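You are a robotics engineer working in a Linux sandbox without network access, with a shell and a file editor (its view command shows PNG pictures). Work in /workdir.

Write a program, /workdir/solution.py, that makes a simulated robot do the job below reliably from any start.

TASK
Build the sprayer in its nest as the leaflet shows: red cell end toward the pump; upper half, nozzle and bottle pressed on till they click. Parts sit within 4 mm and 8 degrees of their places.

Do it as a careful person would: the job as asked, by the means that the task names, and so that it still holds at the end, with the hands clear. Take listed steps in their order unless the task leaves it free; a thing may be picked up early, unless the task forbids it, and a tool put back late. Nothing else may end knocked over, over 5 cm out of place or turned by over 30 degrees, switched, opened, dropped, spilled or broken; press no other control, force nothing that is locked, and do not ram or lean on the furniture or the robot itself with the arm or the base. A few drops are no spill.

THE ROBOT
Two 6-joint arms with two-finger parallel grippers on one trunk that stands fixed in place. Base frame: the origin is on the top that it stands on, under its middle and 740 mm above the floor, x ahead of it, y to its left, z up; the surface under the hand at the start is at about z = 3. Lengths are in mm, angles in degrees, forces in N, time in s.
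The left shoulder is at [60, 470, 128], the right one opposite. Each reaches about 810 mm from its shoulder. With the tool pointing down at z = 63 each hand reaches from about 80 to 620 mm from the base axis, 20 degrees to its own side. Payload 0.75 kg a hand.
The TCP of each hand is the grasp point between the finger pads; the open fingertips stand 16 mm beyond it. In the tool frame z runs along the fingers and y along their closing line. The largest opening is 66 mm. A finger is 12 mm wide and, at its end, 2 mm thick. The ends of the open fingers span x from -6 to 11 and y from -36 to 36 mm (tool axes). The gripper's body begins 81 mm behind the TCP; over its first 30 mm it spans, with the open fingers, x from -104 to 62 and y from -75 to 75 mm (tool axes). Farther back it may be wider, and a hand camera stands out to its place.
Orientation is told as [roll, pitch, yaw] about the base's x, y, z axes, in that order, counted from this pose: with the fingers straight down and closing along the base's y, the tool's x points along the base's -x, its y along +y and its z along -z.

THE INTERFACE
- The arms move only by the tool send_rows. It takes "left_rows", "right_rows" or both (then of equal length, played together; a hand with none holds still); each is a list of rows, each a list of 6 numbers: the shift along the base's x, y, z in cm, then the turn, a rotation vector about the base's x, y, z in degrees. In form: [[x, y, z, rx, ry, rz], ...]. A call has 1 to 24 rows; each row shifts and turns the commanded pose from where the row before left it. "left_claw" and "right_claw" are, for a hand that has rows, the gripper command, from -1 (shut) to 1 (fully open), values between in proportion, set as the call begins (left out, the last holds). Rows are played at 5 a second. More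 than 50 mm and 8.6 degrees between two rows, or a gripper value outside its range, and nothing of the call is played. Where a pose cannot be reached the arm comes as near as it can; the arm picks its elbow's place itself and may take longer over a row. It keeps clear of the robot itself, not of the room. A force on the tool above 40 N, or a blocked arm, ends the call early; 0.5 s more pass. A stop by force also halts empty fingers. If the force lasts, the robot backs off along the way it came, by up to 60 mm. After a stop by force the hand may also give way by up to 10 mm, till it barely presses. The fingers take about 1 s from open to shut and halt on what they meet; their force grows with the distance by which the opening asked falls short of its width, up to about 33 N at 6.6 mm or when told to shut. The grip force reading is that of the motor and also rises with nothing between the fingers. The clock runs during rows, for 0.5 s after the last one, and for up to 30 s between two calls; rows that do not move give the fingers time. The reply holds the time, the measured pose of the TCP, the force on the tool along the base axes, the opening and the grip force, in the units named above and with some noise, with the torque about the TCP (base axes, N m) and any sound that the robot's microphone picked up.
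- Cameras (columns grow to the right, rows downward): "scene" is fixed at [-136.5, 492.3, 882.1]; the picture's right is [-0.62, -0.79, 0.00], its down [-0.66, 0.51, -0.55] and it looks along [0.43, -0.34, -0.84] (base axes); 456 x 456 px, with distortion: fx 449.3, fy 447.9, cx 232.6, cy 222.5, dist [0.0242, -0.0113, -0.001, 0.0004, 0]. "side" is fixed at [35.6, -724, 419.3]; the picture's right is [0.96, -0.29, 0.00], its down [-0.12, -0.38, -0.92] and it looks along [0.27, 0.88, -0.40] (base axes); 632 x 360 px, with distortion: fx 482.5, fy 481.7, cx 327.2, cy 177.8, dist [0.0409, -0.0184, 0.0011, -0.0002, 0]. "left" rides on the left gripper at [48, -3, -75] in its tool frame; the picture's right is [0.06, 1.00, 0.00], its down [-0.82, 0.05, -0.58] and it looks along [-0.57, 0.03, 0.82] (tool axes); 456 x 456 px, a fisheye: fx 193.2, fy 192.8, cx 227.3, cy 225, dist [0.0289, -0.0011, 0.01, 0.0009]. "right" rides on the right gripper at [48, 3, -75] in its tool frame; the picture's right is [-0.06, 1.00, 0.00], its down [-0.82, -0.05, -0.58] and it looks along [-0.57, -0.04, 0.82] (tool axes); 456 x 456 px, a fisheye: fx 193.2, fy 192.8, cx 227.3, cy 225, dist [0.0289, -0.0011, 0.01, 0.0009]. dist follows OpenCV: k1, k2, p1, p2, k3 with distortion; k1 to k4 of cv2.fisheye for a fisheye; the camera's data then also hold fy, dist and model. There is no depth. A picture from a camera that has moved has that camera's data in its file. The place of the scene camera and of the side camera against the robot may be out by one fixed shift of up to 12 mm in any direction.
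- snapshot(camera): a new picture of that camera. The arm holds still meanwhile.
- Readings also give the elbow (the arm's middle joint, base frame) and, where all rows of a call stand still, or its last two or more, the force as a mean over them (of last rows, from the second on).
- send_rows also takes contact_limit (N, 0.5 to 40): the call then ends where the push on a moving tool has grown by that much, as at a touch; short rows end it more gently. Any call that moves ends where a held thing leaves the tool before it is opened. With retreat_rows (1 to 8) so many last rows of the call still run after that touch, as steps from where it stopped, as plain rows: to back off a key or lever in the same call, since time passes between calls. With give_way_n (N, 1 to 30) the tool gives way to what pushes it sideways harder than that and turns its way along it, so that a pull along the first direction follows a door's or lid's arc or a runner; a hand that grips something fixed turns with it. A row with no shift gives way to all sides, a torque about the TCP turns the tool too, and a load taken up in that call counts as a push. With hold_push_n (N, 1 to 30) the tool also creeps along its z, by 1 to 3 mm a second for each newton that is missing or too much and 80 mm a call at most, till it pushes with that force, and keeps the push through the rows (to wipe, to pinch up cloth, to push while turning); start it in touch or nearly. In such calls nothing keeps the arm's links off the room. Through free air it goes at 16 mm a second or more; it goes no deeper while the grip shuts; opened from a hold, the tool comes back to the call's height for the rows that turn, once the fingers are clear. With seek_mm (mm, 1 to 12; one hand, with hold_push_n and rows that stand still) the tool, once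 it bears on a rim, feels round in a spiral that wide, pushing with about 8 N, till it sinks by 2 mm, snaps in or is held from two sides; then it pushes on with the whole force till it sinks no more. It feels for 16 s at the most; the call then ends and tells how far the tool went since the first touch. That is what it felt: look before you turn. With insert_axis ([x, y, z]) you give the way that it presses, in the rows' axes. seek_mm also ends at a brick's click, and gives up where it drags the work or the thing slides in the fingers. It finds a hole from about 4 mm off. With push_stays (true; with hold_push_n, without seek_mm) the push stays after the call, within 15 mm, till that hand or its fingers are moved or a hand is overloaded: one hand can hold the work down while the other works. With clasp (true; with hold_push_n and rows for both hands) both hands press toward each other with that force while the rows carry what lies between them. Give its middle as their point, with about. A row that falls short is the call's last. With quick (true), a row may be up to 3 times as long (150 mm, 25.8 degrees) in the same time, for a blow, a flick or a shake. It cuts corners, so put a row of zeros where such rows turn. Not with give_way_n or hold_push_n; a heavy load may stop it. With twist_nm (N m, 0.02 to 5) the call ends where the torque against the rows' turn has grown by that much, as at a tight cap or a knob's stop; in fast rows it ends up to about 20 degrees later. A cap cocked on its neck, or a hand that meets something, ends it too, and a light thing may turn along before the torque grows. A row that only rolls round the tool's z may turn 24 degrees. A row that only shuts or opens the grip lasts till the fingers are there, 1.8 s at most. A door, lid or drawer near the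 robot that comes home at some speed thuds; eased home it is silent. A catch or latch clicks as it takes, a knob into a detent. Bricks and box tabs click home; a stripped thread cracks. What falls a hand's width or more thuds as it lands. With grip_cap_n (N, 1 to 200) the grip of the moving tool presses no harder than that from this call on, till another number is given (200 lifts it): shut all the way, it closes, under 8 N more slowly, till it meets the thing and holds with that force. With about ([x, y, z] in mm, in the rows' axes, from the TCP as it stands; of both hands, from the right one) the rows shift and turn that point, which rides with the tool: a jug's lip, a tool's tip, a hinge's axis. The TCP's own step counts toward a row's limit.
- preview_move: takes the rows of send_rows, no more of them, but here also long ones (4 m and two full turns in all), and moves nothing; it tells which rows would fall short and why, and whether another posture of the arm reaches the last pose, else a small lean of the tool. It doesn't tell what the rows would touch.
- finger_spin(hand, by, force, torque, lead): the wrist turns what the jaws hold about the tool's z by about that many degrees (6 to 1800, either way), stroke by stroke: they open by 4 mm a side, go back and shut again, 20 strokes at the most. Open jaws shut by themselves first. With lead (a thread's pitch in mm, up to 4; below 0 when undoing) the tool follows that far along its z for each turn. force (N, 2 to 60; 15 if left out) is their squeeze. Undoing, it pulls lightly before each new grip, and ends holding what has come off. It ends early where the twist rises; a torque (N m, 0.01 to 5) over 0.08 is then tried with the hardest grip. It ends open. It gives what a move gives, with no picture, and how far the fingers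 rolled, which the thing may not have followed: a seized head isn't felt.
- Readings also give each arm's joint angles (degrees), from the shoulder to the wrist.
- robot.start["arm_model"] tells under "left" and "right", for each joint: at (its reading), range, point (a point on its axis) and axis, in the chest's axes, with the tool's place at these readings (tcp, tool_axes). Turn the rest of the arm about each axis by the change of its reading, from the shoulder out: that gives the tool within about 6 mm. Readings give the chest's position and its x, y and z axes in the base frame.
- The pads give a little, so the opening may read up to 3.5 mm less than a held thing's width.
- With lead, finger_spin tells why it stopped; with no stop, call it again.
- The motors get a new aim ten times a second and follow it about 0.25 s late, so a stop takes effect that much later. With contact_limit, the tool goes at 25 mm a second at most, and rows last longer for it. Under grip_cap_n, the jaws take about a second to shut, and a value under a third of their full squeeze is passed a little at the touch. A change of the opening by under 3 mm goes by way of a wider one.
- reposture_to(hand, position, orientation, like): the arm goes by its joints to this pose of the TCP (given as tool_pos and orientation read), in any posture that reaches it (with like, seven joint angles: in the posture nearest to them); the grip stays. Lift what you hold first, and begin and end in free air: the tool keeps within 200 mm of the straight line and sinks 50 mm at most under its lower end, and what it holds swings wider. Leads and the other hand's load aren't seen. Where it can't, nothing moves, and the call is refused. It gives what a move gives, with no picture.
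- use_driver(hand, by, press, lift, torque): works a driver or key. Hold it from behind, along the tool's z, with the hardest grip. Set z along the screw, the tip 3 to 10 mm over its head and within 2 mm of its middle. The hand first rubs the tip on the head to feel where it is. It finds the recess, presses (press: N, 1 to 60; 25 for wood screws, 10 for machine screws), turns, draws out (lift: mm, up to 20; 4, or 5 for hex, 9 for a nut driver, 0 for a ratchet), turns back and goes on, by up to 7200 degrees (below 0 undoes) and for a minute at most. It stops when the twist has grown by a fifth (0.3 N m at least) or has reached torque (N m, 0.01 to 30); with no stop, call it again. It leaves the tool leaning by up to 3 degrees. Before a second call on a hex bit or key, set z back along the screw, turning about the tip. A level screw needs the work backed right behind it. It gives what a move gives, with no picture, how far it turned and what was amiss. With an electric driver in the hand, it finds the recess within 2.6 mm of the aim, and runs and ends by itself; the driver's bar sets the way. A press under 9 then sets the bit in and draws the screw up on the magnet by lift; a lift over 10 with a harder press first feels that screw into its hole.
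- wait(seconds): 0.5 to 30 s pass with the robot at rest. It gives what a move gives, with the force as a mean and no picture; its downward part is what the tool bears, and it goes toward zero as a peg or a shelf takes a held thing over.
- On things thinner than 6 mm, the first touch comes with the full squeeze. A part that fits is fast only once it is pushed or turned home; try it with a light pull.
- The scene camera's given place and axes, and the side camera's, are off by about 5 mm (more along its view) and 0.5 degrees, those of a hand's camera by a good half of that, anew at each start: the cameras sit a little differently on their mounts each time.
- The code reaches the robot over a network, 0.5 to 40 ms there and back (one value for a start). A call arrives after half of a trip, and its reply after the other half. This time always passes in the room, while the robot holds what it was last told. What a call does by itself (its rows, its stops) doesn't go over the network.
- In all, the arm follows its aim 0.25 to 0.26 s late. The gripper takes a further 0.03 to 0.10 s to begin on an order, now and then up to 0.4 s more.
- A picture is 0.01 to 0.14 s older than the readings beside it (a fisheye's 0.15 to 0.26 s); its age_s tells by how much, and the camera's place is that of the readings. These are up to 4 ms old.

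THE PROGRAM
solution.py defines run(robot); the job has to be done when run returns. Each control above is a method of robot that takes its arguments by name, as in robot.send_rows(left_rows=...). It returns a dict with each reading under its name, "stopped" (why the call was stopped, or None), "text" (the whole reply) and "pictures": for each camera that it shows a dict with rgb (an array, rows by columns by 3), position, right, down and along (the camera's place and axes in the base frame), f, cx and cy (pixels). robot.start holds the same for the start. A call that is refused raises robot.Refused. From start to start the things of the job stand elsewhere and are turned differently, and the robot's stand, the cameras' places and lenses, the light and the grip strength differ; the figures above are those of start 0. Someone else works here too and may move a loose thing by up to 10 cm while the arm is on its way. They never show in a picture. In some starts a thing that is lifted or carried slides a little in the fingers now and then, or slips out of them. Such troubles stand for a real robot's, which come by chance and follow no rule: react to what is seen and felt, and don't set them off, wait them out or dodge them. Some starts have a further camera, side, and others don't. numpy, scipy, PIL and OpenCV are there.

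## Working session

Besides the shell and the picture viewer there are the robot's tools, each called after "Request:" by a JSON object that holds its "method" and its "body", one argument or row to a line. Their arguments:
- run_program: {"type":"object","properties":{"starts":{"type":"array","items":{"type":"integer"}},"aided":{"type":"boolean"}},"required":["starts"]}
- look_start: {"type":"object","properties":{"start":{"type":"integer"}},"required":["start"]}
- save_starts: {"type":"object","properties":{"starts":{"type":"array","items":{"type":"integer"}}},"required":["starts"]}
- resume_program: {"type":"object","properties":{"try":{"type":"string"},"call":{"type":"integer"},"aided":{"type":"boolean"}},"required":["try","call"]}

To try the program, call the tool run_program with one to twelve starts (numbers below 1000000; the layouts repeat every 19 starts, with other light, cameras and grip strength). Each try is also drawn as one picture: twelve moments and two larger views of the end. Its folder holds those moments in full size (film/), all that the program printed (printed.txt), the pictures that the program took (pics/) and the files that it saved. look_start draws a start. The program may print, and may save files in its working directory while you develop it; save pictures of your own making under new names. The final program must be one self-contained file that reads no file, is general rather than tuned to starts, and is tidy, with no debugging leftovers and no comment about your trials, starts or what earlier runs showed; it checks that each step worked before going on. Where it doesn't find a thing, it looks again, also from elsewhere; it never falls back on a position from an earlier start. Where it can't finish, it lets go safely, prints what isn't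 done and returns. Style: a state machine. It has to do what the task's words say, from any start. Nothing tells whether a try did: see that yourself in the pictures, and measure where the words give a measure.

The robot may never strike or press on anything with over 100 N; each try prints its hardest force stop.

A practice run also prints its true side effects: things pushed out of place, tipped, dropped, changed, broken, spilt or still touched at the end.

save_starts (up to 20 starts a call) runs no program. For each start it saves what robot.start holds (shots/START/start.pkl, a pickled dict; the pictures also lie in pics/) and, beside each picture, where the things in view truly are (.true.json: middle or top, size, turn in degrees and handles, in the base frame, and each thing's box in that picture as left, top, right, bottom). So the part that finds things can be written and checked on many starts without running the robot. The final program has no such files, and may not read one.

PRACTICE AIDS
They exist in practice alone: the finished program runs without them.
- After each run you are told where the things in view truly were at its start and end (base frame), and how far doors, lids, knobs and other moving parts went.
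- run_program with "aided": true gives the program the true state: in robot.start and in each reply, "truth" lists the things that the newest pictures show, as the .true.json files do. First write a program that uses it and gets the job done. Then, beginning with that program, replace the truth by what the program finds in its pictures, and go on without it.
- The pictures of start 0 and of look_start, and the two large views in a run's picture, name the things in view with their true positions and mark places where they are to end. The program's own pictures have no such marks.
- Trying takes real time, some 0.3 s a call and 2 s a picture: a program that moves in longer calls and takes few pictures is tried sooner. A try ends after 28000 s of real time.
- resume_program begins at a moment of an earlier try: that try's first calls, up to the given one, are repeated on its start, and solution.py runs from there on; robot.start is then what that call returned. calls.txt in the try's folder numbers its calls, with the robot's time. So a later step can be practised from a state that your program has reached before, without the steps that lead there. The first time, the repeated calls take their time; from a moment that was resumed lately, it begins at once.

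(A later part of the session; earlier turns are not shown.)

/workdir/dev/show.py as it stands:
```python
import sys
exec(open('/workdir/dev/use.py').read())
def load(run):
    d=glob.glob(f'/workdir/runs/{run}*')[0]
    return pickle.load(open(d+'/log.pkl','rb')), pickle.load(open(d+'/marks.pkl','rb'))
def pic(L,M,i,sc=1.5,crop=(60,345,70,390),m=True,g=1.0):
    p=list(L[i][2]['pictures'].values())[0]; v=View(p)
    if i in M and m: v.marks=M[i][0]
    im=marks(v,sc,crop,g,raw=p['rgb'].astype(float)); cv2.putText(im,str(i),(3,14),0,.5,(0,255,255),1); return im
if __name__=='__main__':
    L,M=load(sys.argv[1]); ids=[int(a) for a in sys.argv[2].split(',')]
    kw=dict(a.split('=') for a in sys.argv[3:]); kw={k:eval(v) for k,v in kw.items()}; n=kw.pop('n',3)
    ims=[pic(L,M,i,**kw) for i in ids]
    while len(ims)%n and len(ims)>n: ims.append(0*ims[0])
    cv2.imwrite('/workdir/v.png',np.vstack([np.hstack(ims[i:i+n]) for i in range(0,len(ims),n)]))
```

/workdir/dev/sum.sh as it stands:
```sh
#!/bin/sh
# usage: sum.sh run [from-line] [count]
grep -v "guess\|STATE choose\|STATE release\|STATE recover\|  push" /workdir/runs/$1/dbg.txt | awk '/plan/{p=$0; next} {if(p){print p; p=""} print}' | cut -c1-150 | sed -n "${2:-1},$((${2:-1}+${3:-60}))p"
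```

```bash
cd /workdir; dev/sum.sh 044_start35 1 140
```

```text
STATE take_bearings nest call 0
   orient right 0.64 0.95 0.59 [239.23  23.25]
   orient left 0.58 0.87 0.59 [232.75  29.45]
STATE find lower half call 4
   look 7 l nest 0.77/0.43
STATE find cell call 7
   look 9 l nest 0.94/0.68
STATE find pump call 9
   look 11 l nest 0.94/0.68
   look 14 r nest 1.00/0.40
STATE find upper half call 14
   look 17 l nest 0.84/0.44
   look 19 l nest 0.66/0.61
   look 21 l 
STATE fetch lower half call 21
   plan lower half 2.3 left [-84.   13.7  -6.5] 10 lean 3
   look 23 l nest 1.00/0.09 lower half 0.85/0.62
   look 25 l lower half 0.81/0.61
   settle 2 [-0.   0.5 -0.7 -0.1 -0.1  0. ]
   settle 0 [0.4 0.7 0.5 0.3 0.2 0.2]
   gripped lower half 14.1 [-0.7 -0.2 -0.8 -0.1  0.1  0.1]
   look 32 l nest 1.00/0.09 lower half 0.77/0.43
STATE lay lower half call 32
   look 34 l nest 0.83/0.22 lower half 0.73/0.48
   look 37 l nest 0.82/0.20 lower half 0.79/0.49
   settle 0 [ 0.1  0.  -0.4  0.1  0.1 -0.2]
   look 39 l nest 0.82/0.21 lower half 0.81/0.49
   settle 3 [-0.2  0.6 -1.6  0.1 -0.1  0. ]
   touch 10.8 F 9.7 15.88 lag 1.5
   look 50 l nest 0.79/0.18 lower half 0.75/0.49
   offset lower half [ 0.5  0.6  0.3  0.7 -0.6  0.1] T [235, 29, 18] -90 0 [7, 29]
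STATE check lower half call 54
   look 56 l nest 0.88/0.48 lower half 0.92/0.88
   offset lower half [ 0.6 -0.5  1.6 -0.3 -0.7 -0.2] T [235, 29, 18] -90 0 [8, 28]
STATE fetch cell call 56
   plan cell 4.0 right [-9  0  0] 4 lean 11
   look 60 r nest 0.97/0.14 lower half 0.67/0.21 cell 0.84/1.00
   look 62 r nest 1.00/0.11 lower half 0.70/0.21 cell 0.83/1.00
   settle 2 [-0.5  0.1  0.3 -0.8 -0.6 -0. ]
   settle 2 [-0.7  0.1 -0.2  0.8  0.1  0.2]
   gripped cell 13.0 [-0.7  0.5  0.3  0.8 -0.7 -0.1]
   look 71 r nest 1.00/0.13 lower half 0.60/0.16 cell 0.90/0.65
STATE bed cell call 71
   widened cell 0 (0.6341463414634146, 0.6507936507936508)
   look 73 r nest 0.98/0.16 lower half 0.79/0.56 cell 0.88/0.66
SETBACK a pose is out of the right arm's reach
STATE bed cell call 78
   look 80 r nest 0.83/0.17 lower half 0.83/0.50 cell 0.76/0.66
SETBACK a pose is out of the right arm's reach
STATE bed cell call 85
   look 87 r nest 0.80/0.16 lower half 0.75/0.50 cell 0.77/0.64
SETBACK a pose is out of the right arm's reach
STATE park cell call 92
   widened cell 0 (0.6666666666666666, 0.639344262295082)
   look 94 r nest 0.94/0.18 lower half 0.74/0.54 cell 0.97/0.65
   settle 0 [-0.2 -0.5 -4.2 -0.2  0.  -0.2]
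   touch 11.5 F 2.3 10.69 lag 1.8
STATE fetch cell call 106
   plan cell 0.1 left [0 0 0] 9 lean 1
   look 110 l nest 0.96/0.27 lower half 0.61/0.52 cell 0.89/1.00
   look 112 l nest 1.00/0.18 lower half 0.57/0.45 cell 0.89/1.00
   settle 2 [-0.1  0.2  0.1 -0.1  0.2 -0.2]
   settle 3 [ 0.1  1.9 -0.5  0.4 -0.6  0.2]
   gripped cell 13.2 [-0.6  1.2  0.3 -0.1 -0.7 -0.2]
   look 122 l nest 0.99/0.28 lower half 0.60/0.43 cell 0.90/0.64
STATE bed cell call 122
   look 124 l nest 0.93/0.25 lower half 0.78/0.45 cell 0.85/0.65
   look 127 l nest 0.98/0.20 lower half 0.78/0.47 cell 0.95/0.65
   settle 0 [-0.1 -0.3 -1.1 -0.  -0.2  0.2]
STATE check cell call 131
   widened cell 0 (0.7096774193548387, 1.0)
   look 132 l nest 0.94/0.34 lower half 0.77/0.64 cell 0.89/1.00
   offset cell [-0.8  0.1  4.4  0.   2.4 -0.3] T [196, 113, 23] -90 0 [16, 30]
   look 134 l nest 0.80/0.57 lower half 0.89/0.91 cell 0.88/1.00
   offset cell [-0.3 -0.1  4.2  0.   3.8 -0.3] T [196, 113, 23] -90 0 [16, 30]
   look 136 l nest 0.87/0.51 lower half 0.88/0.85 cell 0.72/1.00
   offset cell [-0.3 -0.1  4.6  0.   4.2 -0.2] T [196, 113, 23] -90 0 [16, 30]
SETBACK the cell does not lie in its seat
STATE fetch cell call 138
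   plan cell 0.1 left [0 0 0] 9 lean 4
   look 140 l nest 0.93/0.29 lower half 0.84/0.56 cell 0.92/1.00
   look 142 l nest 0.96/0.25 lower half 0.80/0.53 cell 0.89/1.00
   settle 0 [ 0.8  0.7 -0.7 -0.2 -0.1 -0.2]
   settle 0 [-0.5 -0.3 -0.4  0.3 -0.   0.3]
   gripped cell 14.8 [ 0.2 -2.5 -0.3  0.2 -0.2 -1.5]
   look 147 l nest 0.88/0.23 lower half 0.19/0.45 cell 1.00/0.79
STATE bed cell call 147
   look 149 l nest 0.86/0.25 lower half 0.08/0.48 cell 0.94/0.77
   look 152 l nest 0.92/0.19 lower half 0.12/0.49 cell 0.98/0.77
   settle 0 [-0.3  0.5 -0.9  0.1  0.3 -0. ]
STATE check cell call 156
   widened cell 0 (0.5238095238095238, 1.0)
   look 157 l nest 0.93/0.33 lower half 0.78/0.64 cell 0.84/1.00
   offset cell [-0.5  2.   3.3 -0.  -0.3 -5.4] T [194, 113, 23] -95 36 [13, 33]
   widened cell 0 (0.671875, 1.0)
   look 159 l nest 0.85/0.56 lower half 0.84/0.89 cell 0.83/1.00
   offset cell [ 0.2  2.1  7.6  0.   2.5 -5.5] T [194, 113, 23] -95 36 [13, 33]
   look 161 l nest 0.89/0.50 lower half 0.88/0.85 cell 0.81/1.00
   offset cell [ 0.1  2.1  8.6  0.   3.9 -5.3] T [194, 113, 23] -95 36 [13, 33]
SETBACK the cell does not lie in its seat
STATE fetch cell call 163
   plan cell 0.1 left [0 0 0] 9 lean 4
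   look 165 l nest 0.89/0.30 lower half 0.80/0.58 cell 0.82/1.00
   look 167 l nest 0.96/0.23 lower half 0.81/0.55 cell 0.75/1.00
   settle 0 [ 0.6  0.4 -1.7 -0.2  0.3 -0.3]
   settle 0 [-0.8  0.1 -0.4 -0.1  0.2 -0.2]
   gripped cell 0.2 [ 1.7 -1.   2.8 -0.3 -0.2  0.5]
SETBACK the fingers did not close on the cell
STATE fetch cell call 174
   plan cell 0.2 left [0 0 0] 9 lean 6
   look 177 l nest 0.79/0.27 lower half 0.52/0.62 cell 0.71/1.00
   look 179 l nest 0.79/0.16 lower half 0.33/0.51 cell 0.70/1.00
   settle 2 [-0.9  0.1 -0.6  0.5 -0.8 -0.2]
   settle 1 [-0.1 -0.4  0.3 -0.3  0.1 -0.1]
   gripped cell 14.8 [ 0.   3.7 -1.7 -1.1  0.2  0.4]
   widened cell 10 (0.6136363636363636, 0.7333333333333333)
   look 187 l nest 0.70/0.15 lower half 0.16/0.47 cell 0.77/0.77
STATE bed cell call 187
   look 189 l nest 0.76/0.16 lower half 0.33/0.48 cell 0.82/0.76
   widened cell 0 (0.6222222222222222, 0.7758620689655172)
   look 192 l nest 0.73/0.12 lower half 0.21/0.41 cell 0.84/0.78
   settle 4 [-0.6 -0.8 -0.8 -0.1 -0.3 -0.9]
STATE check cell call 200
   widened cell 0 (0.6833333333333333, 1.0)
   look 201 l nest 0.88/0.27 lower half 0.85/0.63 cell 0.90/1.00
   offset cell [ 2.4  3.1  4.2 -0.  -3.9 -3.4] T [194, 113, 23] -93 9 [15, 31]
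   widened cell 0 (0.640625, 1.0)
   look 203 l nest 0.82/0.57 lower half 0.90/0.91 cell 1.00/1.00
   offset cell [ 1.   2.9  9.4  0.  -4.4 -4.1] T [194, 113, 23] -93 9 [15, 31]
   look 205 l nest 0.87/0.51 lower half 0.86/0.85 cell 0.95/1.00
   offset cell [ 1.   2.9 10.6 -0.  -5.  -4.1] T [194, 113, 23] -93 9 [15, 31]
SETBACK the cell does not lie in its seat
STATE fetch cell call 207
   plan cell 0.1 left [0 0 0] 9 lean 5
   look 209 l nest 0.88/0.29 lower half 0.80/0.57 cell 0.73/1.00
   look 211 l nest 0.93/0.24 lower half 0.78/0.55 cell 0.62/1.00
   settle 2 [ 0.4  0.2  1.2 -0.3  0.8 -0.2]
   settle 0 [ 0.8 -0.1 -0.6 -0.  -0.   0. ]
   gripped cell 0.0 [-0.2  0.7  0.6 -0.3  0.1 -0.1]
SETBACK the fingers did not close on the cell
STATE fetch cell call 220
```

```bash
cd /workdir; grep -h "offset cell" runs/04*/dbg.txt | cut -c15-100 | head -70; python - <<'E'
import pickle
L=pickle.load(open('/workdir/runs/044_start35/log.pkl','rb'))
for t in L[0][2].get('truth',[]): print(t)
E
python dev/show.py 044_start35 132,134,136,157 sc=2.2 n=2 "crop=(120,310,130,330)"
```

```text
 [ 1.1 -0.4  0.3  0.   0.1  0.4] T [245, 111, 23] -90 0 [16, 30]
 [-0.8 -0.4  0.7  0.   0.2 -0.3] T [243, 62, 23] -91 0 [16, 30]
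 [-0.4 -1.1  2.3  0.   1.8  0.2] T [245, 60, 23] -92 0 [16, 30]
 [ 0.4 -1.3  6.9 -0.  -0.7 -2.1] T [145, 61, 27] -91 9 [16, 37]
 [ 0.6 -1.4  7.3  0.   0.4 -2.5] T [145, 61, 27] -91 9 [16, 37]
 [ 0.8 -1.4  9.7  0.   1.7 -2.1] T [145, 61, 27] -91 9 [16, 37]
 [-0.5 -0.6 -0.  -0.   0.2  0.2] T [144, 62, 28] -92 22 [15, 41]
 [-0.2  1.7  1.  -0.  -0.9 -5.1] T [145, 63, 23] -95 0 [16, 30]
 [-1.1  0.2  1.3  0.  -0.   1.5] T [294, 112, 23] -88 36 [13, 33]
 [ 0.1  0.1  0.2 -0.  -0.4  1.7] T [294, 111, 23] -87 36 [13, 33]
 [ 0.5 -0.7  2.6  0.   4.2  0.8] T [145, 62, 23] -90 0 [16, 30]
 [ 0.6 -0.7  0.2 -0.  -0.2  0.6] T [147, 60, 23] -91 0 [16, 30]
 [ 2.2 -0.7  2.7  0.   3.9 -0.7] T [245, 61, 23] -91 0 [16, 30]
 [-0.8 -0.4  0.2  0.  -0.   0.1] T [244, 59, 23] -91 0 [16, 30]
 [-0.6 -1.2  0.3  0.   0.2  0.6] T [245, 60, 23] -90 0 [16, 30]
 [ 0.4 -0.8  0.7 -0.  -0.1  0.3] T [245, 59, 23] -90 0 [16, 30]
 [-2.   1.3  4.2  0.   2.4 -4. ] T [242, 112, 23] -93 0 [16, 30]
 [-0.9  1.6  9.1  0.   4.8 -4.2] T [242, 112, 23] -93 0 [16, 30]
 [-1.1  1.6 10.1  0.   7.1 -4.3] T [242, 112, 23] -93 0 [16, 30]
 [-1.6  2.6  3.3 -0.   1.5 -3.1] T [243, 113, 23] -94 72 [14, 32]
 [-1.4  2.5  3.8  0.   3.5 -3. ] T [243, 113, 23] -94 72 [14, 32]
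 [-1.5  2.5  4.   0.   3.7 -2.9] T [243, 113, 23] -94 72 [14, 32]
 [-2.   2.6  4.3  0.   3.1 -3.7] T [242, 112, 23] -93 72 [14, 32]
 [-1.8  2.6  4.8  0.   5.2 -3.8] T [242, 112, 23] -93 72 [14, 32]
 [-1.8  2.6  5.2  0.   5.4 -3.8] T [242, 112, 23] -93 72 [14, 32]
 [-2.1  3.3  4.3  0.   3.1 -3.7] T [242, 113, 23] -93 58 [13, 33]
 [-2.   3.3  4.7  0.   4.7 -3.7] T [242, 113, 23] -93 58 [13, 33]
 [-2.   3.3  4.9  0.   4.9 -3.7] T [242, 113, 23] -93 58 [13, 33]
 [-2.2  1.8  3.4 -0.   3.  -4.1] T [242, 114, 23] -94 36 [13, 33]
 [-1.3  2.3  8.9  0.   4.9 -4.1] T [242, 114, 23] -94 36 [13, 33]
 [-1.6  2.3  9.9  0.   9.  -4.3] T [242, 114, 23] -94 36 [13, 33]
 [-0.4 -0.9  1.4  0.   0.2 -0.2] T [293, 61, 23] -89 0 [16, 30]
 [ 0.2 -3.1  5.1 -0.   0.2 -0.2] T [293, 60, 23] -90 0 [16, 30]
 [-1.   0.1  0.6  0.   0.2 -0.3] T [293, 60, 23] -90 0 [16, 30]
 [-1.7 -0.8  0.7 -0.   0.1  0.6] T [193, 111, 27] -90 9 [16, 37]
 [-0.4 -0.7 -0.2  0.  -0.1  0.3] T [193, 109, 23] -90 0 [16, 30]
 [-1.2 -1.   4.5 -0.   4.2 -0.1] T [195, 111, 23] -89 0 [16, 30]
 [ 0.  -0.6  7.9 -0.   4.5 -0.6] T [195, 111, 23] -89 0 [16, 30]
 [ 0.  -0.6  9.1  0.   5.3 -0.3] T [195, 111, 23] -89 0 [16, 30]
 [ 1.   2.8  1.1  0.   0.1 -2.7] T [194, 114, 23] -93 13 [15, 32]
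 [ 0.2  1.5  0.4 -0.  -0.1  0.1] T [194, 114, 23] -93 9 [15, 31]
 [-0.8  0.1  4.4  0.   2.4 -0.3] T [196, 113, 23] -90 0 [16, 30]
 [-0.3 -0.1  4.2  0.   3.8 -0.3] T [196, 113, 23] -90 0 [16, 30]
 [-0.3 -0.1  4.6  0.   4.2 -0.2] T [196, 113, 23] -90 0 [16, 30]
 [-0.5  2.   3.3 -0.  -0.3 -5.4] T [194, 113, 23] -95 36 [13, 33]
 [ 0.2  2.1  7.6  0.   2.5 -5.5] T [194, 113, 23] -95 36 [13, 33]
 [ 0.1  2.1  8.6  0.   3.9 -5.3] T [194, 113, 23] -95 36 [13, 33]
 [ 2.4  3.1  4.2 -0.  -3.9 -3.4] T [194, 113, 23] -93 9 [15, 31]
 [ 1.   2.9  9.4  0.  -4.4 -4.1] T [194, 113, 23] -93 9 [15, 31]
 [ 1.   2.9 10.6 -0.  -5.  -4.1] T [194, 113, 23] -93 9 [15, 31]
 [ 0.4 -0.9 -0.4 -0.  -0.3 -0.3] T [298, 111, 27] -90 9 [16, 38]
 [ 0.9  0.1  0.4  0.  -0.3  0.9] T [297, 110, 27] -91 9 [16, 38]
 [-0.5 -1.2  1.  -0.   0.1  0.2] T [295, 9, 23] -90 0 [16, 30]
 [ 0.1 -0.9  0.4 -0.  -0.1  0.5] T [296, 10, 23] -90 0 [16, 30]
{'name': 'lower housing half', 'centre': [222.0, 252.0, 8.0], 'size': [200.0, 181.0, 20.0], 'yaw': -76.0, 'tilt': 2, 'foot_top_z': [-6.0, 22.0]}
{'name': 'sprayer pump', 'centre': [270.0, -192.0, 18.0], 'size': [94.0, 24.0, 24.0], 'yaw': 89.0, 'tilt': 0, 'foot_top_z': [6.0, 30.0]}
{'name': 'purple battery cell', 'centre': [345.0, -112.0, 11.0], 'size': [15.0, 50.0, 14.0], 'yaw': -134.0, 'tilt': 11, 'foot_top_z': [-1.0, 22.0]}
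{'name': 'flanged bottle collar', 'centre': [180.0, -211.0, 20.0], 'size': [27.0, 27.0, 22.0], 'yaw': -90.0, 'tilt': 90, 'foot_top_z': [5.0, 34.0]}
{'name': 'black-keyed switch panel', 'centre': [345.0, -174.0, 23.0], 'size': [55.0, 33.0, 8.0], 'yaw': 0.0, 'tilt': 90, 'foot_top_z': [6.0, 40.0]}
{'name': 'muzzle plate', 'centre': [345.0, -251.0, 23.0], 'size': [55.0, 33.0, 14.0], 'yaw': 0.0, 'tilt': 90, 'foot_top_z': [6.0, 40.0]}
{'name': 'upper housing half', 'centre': [479.0, 363.0, 10.0], 'size': [200.0, 181.0, 20.0], 'yaw': 97.0, 'tilt': 0, 'foot_top_z': [0.0, 20.0]}
{'name': 'spray nozzle', 'centre': [284.0, -277.0, 15.0], 'size': [18.0, 18.0, 20.0], 'yaw': 0.0, 'tilt': 90, 'foot_top_z': [5.0, 24.0]}
{'name': 'sprayer bottle', 'centre': [189.0, -272.0, 24.0], 'size': [36.0, 36.0, 109.0], 'yaw': -90.0, 'tilt': 90, 'foot_top_z': [6.0, 43.0]}
{'name': 'sprayer leaflet', 'centre': [521.0, -75.0, 133.0], 'size': [420.0, 193.0, 265.0], 'yaw': -89.0, 'tilt': 0, 'foot_top_z': [0.0, 265.0]}
```

View /workdir/v.png

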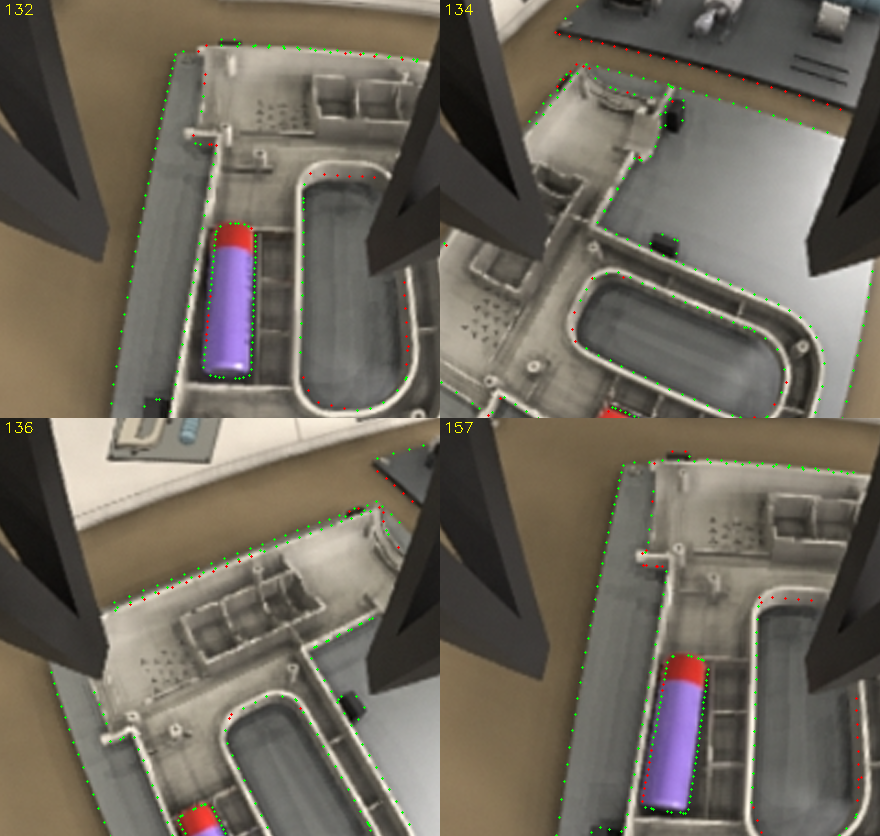

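```bash
cd /workdir; python - <<'E'
import pickle,glob,numpy as np
for d in sorted(glob.glob('runs/04[0-4]_*')):
    try: L=pickle.load(open(d+'/log.pkl','rb'))
    except Exception as e: continue
    T={};out=[];last=None
    for i,l in enumerate(L):
        if l[0]!='snapshot': continue
        for t in l[2].get('truth',[]): T[t['name']]=t
        c=T.get('purple battery cell');h=T.get('lower housing half')
        if c and h and abs(h['yaw']+90)<4 and h['centre'][2]<20:
            a=np.radians(h['yaw']+90);v=np.array(c['centre'][:2])-h['centre'][:2]
            r=np.array([[np.cos(a),np.sin(a)],[-np.sin(a),np.cos(a)]])@v
            if np.hypot(r[0]+40.3,r[1]-80.3)<8 and c['centre'][2]<29:
                s='(%.0f,%.0f z%.0f top%.0f y%.0f)'%(r[0]+40.3,r[1]-80.3,c['centre'][2],c['foot_top_z'][1],c['yaw']-h['yaw'])
                key=(c['centre'][2])
                if key!=last: out.append('%d%s'%(i,s)); last=key
    print(d[5:],' '.join(out))
E
```

```text
040_start19 119(3,-1 z23 top30 y-1) 222(2,-1 z25 top32 y0) 227(2,-1 z23 top30 y0)
040_start21 122(0,-0 z23 top30 y-1)
040_start22 111(3,-1 z27 top37 y-2) 212(-1,4 z23 top30 y-5)
040_start24 143(0,2 z23 top33 y2)
040_start26 98(1,-0 z23 top30 y0)
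040_start27 109(1,-0 z23 top30 y-1)
040_start28 
040_start29 130(1,-0 z23 top30 y0)
041_start22 111(3,-1 z27 top37 y-2) 212(-1,4 z23 top30 y-5)
042_start22 111(3,-1 z27 top37 y-2) 212(-1,4 z23 top30 y-5)
043_start22 111(3,-1 z27 top37 y-2) 212(-1,4 z23 top30 y-5)
044_start30 126(1,-0 z23 top33 y0)
044_start31 124(1,0 z23 top30 y0)
044_start32 
044_start33 249(-1,-0 z27 top37 y0) 334(-1,-0 z26 top37 y0) 339(-1,-0 z27 top37 y0) 370(-0,-1 z26 top37 y0) 375(-0,-1 z27 top37 y0) 475(-1,-0 z23 top30 y0)
044_start34 127(1,-0 z23 top30 y1) 439(1,4 z24 top32 y-4) 441(1,4 z23 top31 y-3)
044_start35 132(2,2 z23 top30 y0)
044_start36 150(4,-1 z27 top38 y0) 494(2,3 z23 top33 y-2)
044_start37 111(0,-1 z23 top30 y0)
```

```bash
cd /workdir; dev/sum.sh 044_start34 28 150 | grep -v settle | cut -c1-130
```

```text
   look 52 l nest 0.92/0.10 lower half 0.78/0.46
STATE lay lower half call 52
   look 54 l nest 0.85/0.18 lower half 0.68/0.47
   look 57 l nest 0.88/0.16 lower half 0.66/0.48
   look 59 l nest 0.83/0.13 lower half 0.77/0.47
   touch 8.3 F -1.3 7.74 lag 1.1
   look 71 l nest 0.83/0.15 lower half 0.77/0.48
   offset lower half [-0.1  0.6  0.3  0.4 -0.2  0.2] T [234, 30, 18] -90 0 [8, 28]
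STATE check lower half call 75
   look 77 l nest 0.84/0.48 lower half 0.85/0.90
   offset lower half [ 0.2  0.3  2.1 -0.1 -0.7  0.2] T [234, 30, 18] -90 0 [8, 28]
STATE fetch cell call 77
   plan cell 1.4 right [0 0 0] 9 lean 10
STATE move_aside cell call 77
   plan cell 1.4 right [0 0 0] 9 lean 10
   look 80 r nest 0.89/0.12 cell 0.97/1.00
   look 82 r cell 0.92/1.00
   gripped cell 13.0 [-1.3 -0.4 -0.6  0.1 -0.2  0.2]
   look 88 r nest 0.92/0.09 cell 0.95/0.61
STATE park cell call 88
   look 90 r nest 0.96/0.24 lower half 0.55/0.41 cell 0.97/0.61
   touch 3.4 F 1.9 5.32 lag 1.1
STATE fetch cell call 98
   plan cell 0.1 left [0 0 0] 9 lean 1
   look 101 l nest 0.97/0.25 lower half 0.65/0.55 cell 0.97/1.00
   look 103 l nest 0.95/0.14 lower half 0.55/0.46 cell 0.92/1.00
   gripped cell 13.1 [ 0.4 -0.1  1.6  0.9  0.4  0.2]
   look 114 l nest 0.97/0.25 lower half 0.55/0.44 cell 0.92/0.62
STATE bed cell call 114
   look 116 l nest 0.97/0.23 lower half 0.83/0.51 cell 0.90/0.64
   look 119 l nest 0.92/0.20 lower half 0.75/0.47 cell 0.87/0.64
STATE check cell call 126
   widened cell 0 (0.6774193548387096, 1.0)
   look 127 l nest 0.95/0.30 lower half 0.83/0.62 cell 0.82/1.00
   offset cell [-1.2 -1.   4.5 -0.   4.2 -0.1] T [195, 111, 23] -89 0 [16, 30]
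   widened cell 0 (0.640625, 1.0)
   look 129 l nest 0.83/0.52 lower half 0.88/0.91 cell 0.83/1.00
   offset cell [ 0.  -0.6  7.9 -0.   4.5 -0.6] T [195, 111, 23] -89 0 [16, 30]
   look 131 l nest 0.80/0.50 lower half 0.90/0.82 cell 0.88/1.00
   offset cell [ 0.  -0.6  9.1  0.   5.3 -0.3] T [195, 111, 23] -89 0 [16, 30]
SETBACK the cell does not lie in its seat
STATE fetch cell call 133
   plan cell 0.1 left [0 0 0] 9 lean 5
   look 135 l nest 0.94/0.30 lower half 0.87/0.55 cell 0.86/1.00
   look 137 l nest 0.96/0.25 lower half 0.80/0.52 cell 0.81/1.00
   gripped cell 0.0 [ 0.3  2.   2.2 -0.3  0.4  0.2]
SETBACK the fingers did not close on the cell
STATE fetch cell call 145
   plan cell 0.2 left [0 0 0] 9 lean 4
   look 148 l nest 0.35/0.19 lower half 0.75/0.64 cell 0.74/1.00
   look 150 l nest 0.23/0.12 lower half 0.77/0.53 cell 0.69/1.00
   gripped cell 15.0 [-1.3  3.2 -2.  -0.6  0.1 -1. ]
SETBACK the cell does not lie in the fingers as it should
STATE find cell call 156
   look 158 l nest 0.63/0.56 lower half 0.84/0.94
   look 160 l nest 0.87/0.60 lower half 0.85/0.94
   look 162 l nest 0.86/0.45 lower half 0.67/0.63
   look 164 l nest 0.81/0.39 lower half 0.65/0.53
   look 166 l nest 0.80/0.41 lower half 0.67/0.74
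   look 168 l nest 0.70/0.07 lower half 0.54/0.53
   look 171 r nest 0.93/0.35 lower half 0.71/0.78
   look 175 l nest 0.87/0.29
   look 178 r nest 0.98/0.58 lower half 0.43/0.41
   look 180 r nest 0.91/0.44 lower half 0.63/0.41
   look 183 l 
   look 185 l nest 0.85/0.12 lower half 0.25/0.19
   look 187 r nest 0.83/0.62 lower half 0.74/0.84
   look 190 l 
   look 192 r nest 0.77/0.27
   look 194 r nest 0.50/0.21
   look 196 r 
   look 198 r nest 1.00/0.14
   look 200 r 
   look 203 l nest 0.58/0.43 lower half 0.83/0.77
STATE fetch cell call 203
   plan cell 0.2 left [0 0 0] 9 lean 0
   look 206 l nest 0.31/0.18 lower half 0.80/0.61 cell 0.68/1.00
   look 208 l nest 0.20/0.15 lower half 0.81/0.54 cell 0.59/1.00
   gripped cell 15.2 [-1.1  2.9 -2.5 -0.5  0.  -0.9]
   look 213 l nest 0.72/0.12 lower half 0.15/0.49 cell 0.84/0.83
STATE bed cell call 213
   look 215 l nest 0.78/0.12 lower half 0.09/0.51 cell 0.82/0.83
   look 218 l nest 0.85/0.10 lower half 0.20/0.44 cell 0.90/0.83
STATE check cell call 223
   look 224 l nest 0.94/0.24 lower half 0.86/0.66 cell 0.81/1.00
   offset cell [ 1.   2.8  1.1  0.   0.1 -2.7] T [194, 114, 23] -93 13 [15, 32]
STATE fetch pump call 224
   plan pump 0.3 right [0 0 0] 9 lean 0
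   look 229 r nest 0.97/0.33 lower half 0.66/0.46 pump 0.72/1.00
   look 231 r nest 0.92/0.28 lower half 0.36/0.35 pump 0.66/1.00
   gripped pump 22.8 [-0.4 -0.5 -0.2  0.5 -0.3  0.2]
   look 240 r nest 0.98/0.29 lower half 0.67/0.35 pump 0.68/0.78
STATE bed pump call 240
   look 243 r nest 0.83/0.30 lower half 0.82/0.74 pump 0.73/0.78
   widened pump 0 (0.6216216216216216, 0.7789473684210526)
   look 246 r nest 0.72/0.17 lower half 0.79/0.63 pump 0.76/0.78
STATE check pump call 253
   look 254 r nest 0.81/0.48 lower half 0.87/0.95 pump 0.79/1.00
   offset pump [-1.   0.1 -0.9 -0.  -0.5  0.3] T [293, 29, 28] -89 0 [16, 40]
STATE fetch collar call 254
   plan collar 0.1 right [0 0 7] 6 lean 0
   look 257 r nest 0.98/0.41 lower half 0.79/0.34 collar 0.97/1.00
   look 259 r nest 0.85/0.32 collar 0.98/1.00
   gripped collar 21.8 [ 0.2  0.   0.8  0.1  0.  -0.1]
   look 268 r nest 0.91/0.33 collar 0.97/0.61
STATE slot collar call 268
   look 270 r nest 0.98/0.36 lower half 0.58/0.40 collar 0.42/0.61
SETBACK the collar does not lie in the fingers as it should
STATE slot collar call 272
   look 274 r nest 0.97/0.35 lower half 0.62/0.38 collar 0.43/0.61
SETBACK the collar does not lie in the fingers as it should
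STATE slot collar call 276
   look 278 r nest 0.97/0.35 lower half 0.61/0.38 collar 0.53/0.61
   look 281 r nest 0.96/0.31 lower half 0.75/0.38 collar 0.82/0.61
   touch 3.5 F -3.5 9.72 lag 1.2
   look 293 r nest 1.00/0.32 lower half 0.76/0.41 collar 0.70/0.61
   touch 5.0 F -2.2 7.81 lag 1.2
   look 301 r nest 0.99/0.30 lower half 0.87/0.39 collar 0.84/0.59
   felt [3.02 3.02]
   offset collar [ 2.1  0.8  2.7 -0.  -1.3 -0.4] T [268, -29, 31] -88 89 [16, 45]
   look 303 r nest 0.98/0.32 lower half 0.82/0.39 collar 0.80/0.61
   touch 7.7 F -1.9 7.72 lag 1.1
   look 316 r nest 0.99/0.31 lower half 0.87/0.38 collar 0.78/0.59
   felt [ 0.31 -0.11]
   offset collar [ 0.8  0.2 -0.2 -0.   0.3 -0.3] T [267, -29, 28] -88 87 [13, 43]
STATE check collar call 320
   look 321 r nest 0.95/0.45 lower half 0.75/0.68 collar 0.76/0.94
   offset collar [-0.6  0.   0.4  0.  -0.1 -0.1] T [266, -29, 28] -90 90 [13, 42]
```

```bash
cd /workdir; cat dev/dataset.py dev/ev.py dev/ev1.py dev/use.py dev/ed.py
```

```text
"""replay a run with the same source; dump the world before each study"""
exec(open('/workdir/dev/use.py').read()); exec(open('/workdir/dev/devlog.py').read())
class Tape:
    Refused=KeyError
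    def __init__(s,L): s.L=L; s.start=L[0][2]; s.i=0
    def __getattr__(s,name):
        def f(**kw):
            s.i+=1; assert s.L[s.i][0]==name,(s.i,name); return s.L[s.i][2]
        return f
DBG[0]=False
run_=sys.argv[1]; L=pickle.load(open(glob.glob(f'/workdir/runs/{run_}*')[0]+'/log.pkl','rb'))
R=Log(Tape(L)); b=Job(R); out=[]; old=b.study
def study(arm,view,*things):
    i=len(R.log)-1; keep=R.cps.get(i); checkpoint(b,'choose'); cp=R.cps.pop(i)
    out.append(dict(run=run_,i=i,cp=cp,side=arm.side,pic=R.log[i][2]['pictures'][arm.side],things=[t.name for t in things],truth=R.truth()))
    return old(arm,view,*things)
b.study=study
try: b.run()
except Exception as e: print('stopped',repr(e))
print(run_,len(out),R._r.i,len(L)); pickle.dump((L[0][2],out),open(f'/workdir/dev/ds_{run_}.pkl','wb'))
exec(open('/workdir/dev/use.py').read()); exec(open('/workdir/dev/devlog.py').read())
DBG[0]=False
def study(): pass
class R0:
    log=[0]; Refused=KeyError
    def note(s,v): pass
def items(runs,sel=lambda d:True):
    for run in runs:
        start,D=pickle.load(open(f'/workdir/dev/ds_{run}.pkl','rb')); r=R0(); r.start=start; b=Job(r)
        for d in D:
            d['held']=next((h[0] for _,h in d['cp']['arms'] if h),None)
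            if not sel(d): continue
            restore(b,d["cp"]); b.__dict__.pop("study",None); arm=next(a for a in b.arms if a.side==d['side']); v=View(d['pic']); v.raw=d['pic']['rgb']; v.pose=arm.pose()@arm.mount
            yield b,arm,v,d
RUNS=[f'033_start{s}' for s in (20,22,23,24,25,27)]
exec(open('/workdir/dev/ev.py').read())
import collections
for km in eval(sys.argv[1]):
    KM[:]=km; S=collections.defaultdict(list); E=collections.defaultdict(list)
    for b,arm,v,d in items(RUNS[:5],lambda d:d['i']%2==0 and not (d['run'].endswith('25') and d['i']>519)):
        if not (b.lower in b.seated or d['held']=='lower half'): continue
        key=(d['held'] or '-')+('/c' if b.lower.shape is CLOSED else '')
        b.world.loosen(b.lower,(1.5,1.5,1,.5,.5,.7))
        th=[t for t in dict.fromkeys([b.nest,b.lower]+[b.things[n] for n in d['things']]) if t.known]
        sc=b.world.fit(v,arm,th)
        if sc[b.lower][1]>0.15:
            S[key].append(sc[b.lower][0]); t=d['truth'].get('lower housing half')
            if t and b.lower in b.seated:
                c=carry(inv(b.nest.own)@b.lower.pose,(-58.5,0,0)); n=np.array({20:(285,-20),22:(185,-20),23:(235,-20),24:(335,30),25:(285,-20)}[int(d['run'][-2:])])
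                E[key].append(np.r_[c[:2]+n-np.array(t['centre'][:2]),heading(b.lower.pose)-t['yaw']-90])
        if 'bottle' in d['things']: S['BOTTLE'].append(sc[b.things['bottle']][0])
    print(km)
    for k in S: print('  %-16s n=%3d score %.2f min %.2f'%(k,len(S[k]),np.mean(S[k]),np.min(S[k])), *( (np.mean(E[k],0).round(1),np.std(E[k],0).round(1)) if E[k] else ()))
import sys,pickle,glob,os
sys.path.insert(0,'/workdir/dev')
for f in sorted(glob.glob('/workdir/src/[a-h]_*.py')): exec(compile(open(f).read(),f,'exec'))
from mont import mont
np.set_printoptions(precision=2,suppress=True,linewidth=180)
class Fake:
    def __init__(s,start): s.start=start
def marks(view,sc=2,crop=(0,350,0,456),g=1.0,raw=None):
    im=cv2.resize(np.clip((view.rgb if raw is None else raw)[:,:,::-1]*g,0,255).astype(np.uint8),None,fx=sc,fy=sc,interpolation=cv2.INTER_CUBIC)
    for px,m in getattr(view,'marks',[]):
        for (x,y),e in zip((px+.5)*sc-.5,m):
            cv2.circle(im,(int(round(x)),int(round(y))),1,(0,255,0) if abs(e)<1 else (0,0,255),-1)
    return np.ascontiguousarray(im[int(crop[0]*sc):int(crop[1]*sc),int(crop[2]*sc):int(crop[3]*sc)][::-1,::-1])
def session(*runs):
    out=[]
    for run in runs:
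        d=glob.glob(f'/workdir/runs/{run:03d}_*')[0]; L=pickle.load(open(d+'/log.pkl','rb'))
        for tag,side,i,pose,mount,op in pickle.load(open(d+'/shots.pkl','rb')):
            p=L[i][2]['pictures'][side]; v=View(p); v.raw=p['rgb']; v.pose=pose; v.prior=pose.copy(); v.tag=tag; v.id=f'{run}.{i}'; v.mount=mount; v.opening=op; out.append(v)
    return out
def crop(v,centre,half,size=300,g=1.0,up=(0,0,1),fn=None):
    """perspective crop looking at centre, half = mm"""
    eye=v.pose[:3,3]; d=unit(np.asarray(centre,float)-eye); up=np.array(up,float)
    if abs(d@up)>0.95: up=np.array([1.,0,0])
    r=unit(np.cross(d,up)); u=np.cross(r,d); s=(np.arange(size)+.5)/size*2*half-half
    P=np.asarray(centre,float)+s[None,:,None]*r-s[:,None,None]*u
    im=cv2.remap(v.raw,v.pixels(P).astype(np.float32),None,cv2.INTER_CUBIC); im=np.ascontiguousarray(np.clip(im[:,:,::-1]*g,0,255).astype(np.uint8))
    if fn is not None:
        Q=fn(v)-eye; Q=Q/(Q@d)[:,None]*norm(centre-eye)
        for x,y in np.c_[Q@r+half,half-Q@u]*size/2/half-.5:
            if 0<=x<size-1 and 0<=y<size-1: im[int(round(y)),int(round(x))]=(0,0,255)
    return im
def ortho(v,F,x0,x1,y0,y1,res,g=1.0):
    xs=x1-(np.arange(int((x1-x0)*res))+.5)/res; ys=y1-(np.arange(int((y1-y0)*res))+.5)/res
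    X,Y=np.meshgrid(xs,ys,indexing='ij'); P=carry(F,np.stack([X,Y,0*X],-1))
    return np.clip(cv2.remap(v.raw,v.pixels(P).astype(np.float32),None,cv2.INTER_CUBIC)*g,0,255).astype(np.uint8)
from vis0 import grid
def sub(p,*pairs):
    p='/workdir/src/'+[f for f in __import__('os').listdir('/workdir/src') if f.startswith(p+'_')][0]
    s=open(p).read()
    for a,b in pairs:
        assert s.count(a)==1,(p,a,s.count(a)); s=s.replace(a,b)
    open(p,'w').write(s)
```

```bash
cd /workdir; df -h . | tail -1; ls dev/ds_* ; cp -r src src_044; time (for s in 30 31 33 34 35 36 37; do echo 044_start$s; done | OMP_NUM_THREADS=1 OPENBLAS_NUM_THREADS=1 xargs -P2 -n1 python dev/dataset.py 2>&1 | grep -v "^Setback\|^The sprayer\|^Not done")
```

```text
/dev/vda        252G  5.8G   76G   8% /
dev/ds_033_start20.pkl
dev/ds_033_start22.pkl
dev/ds_033_start23.pkl
dev/ds_033_start24.pkl
dev/ds_033_start25.pkl
dev/ds_033_start27.pkl
044_start31 91 473 474
044_start30 80 316 317
044_start34 136 657 658
044_start35 52 230 231
044_start36 97 515 516
044_start33 148 792 793
044_start37 89 410 411
real	3m22.880s
user	6m32.769s
sys	0m4.737s
```

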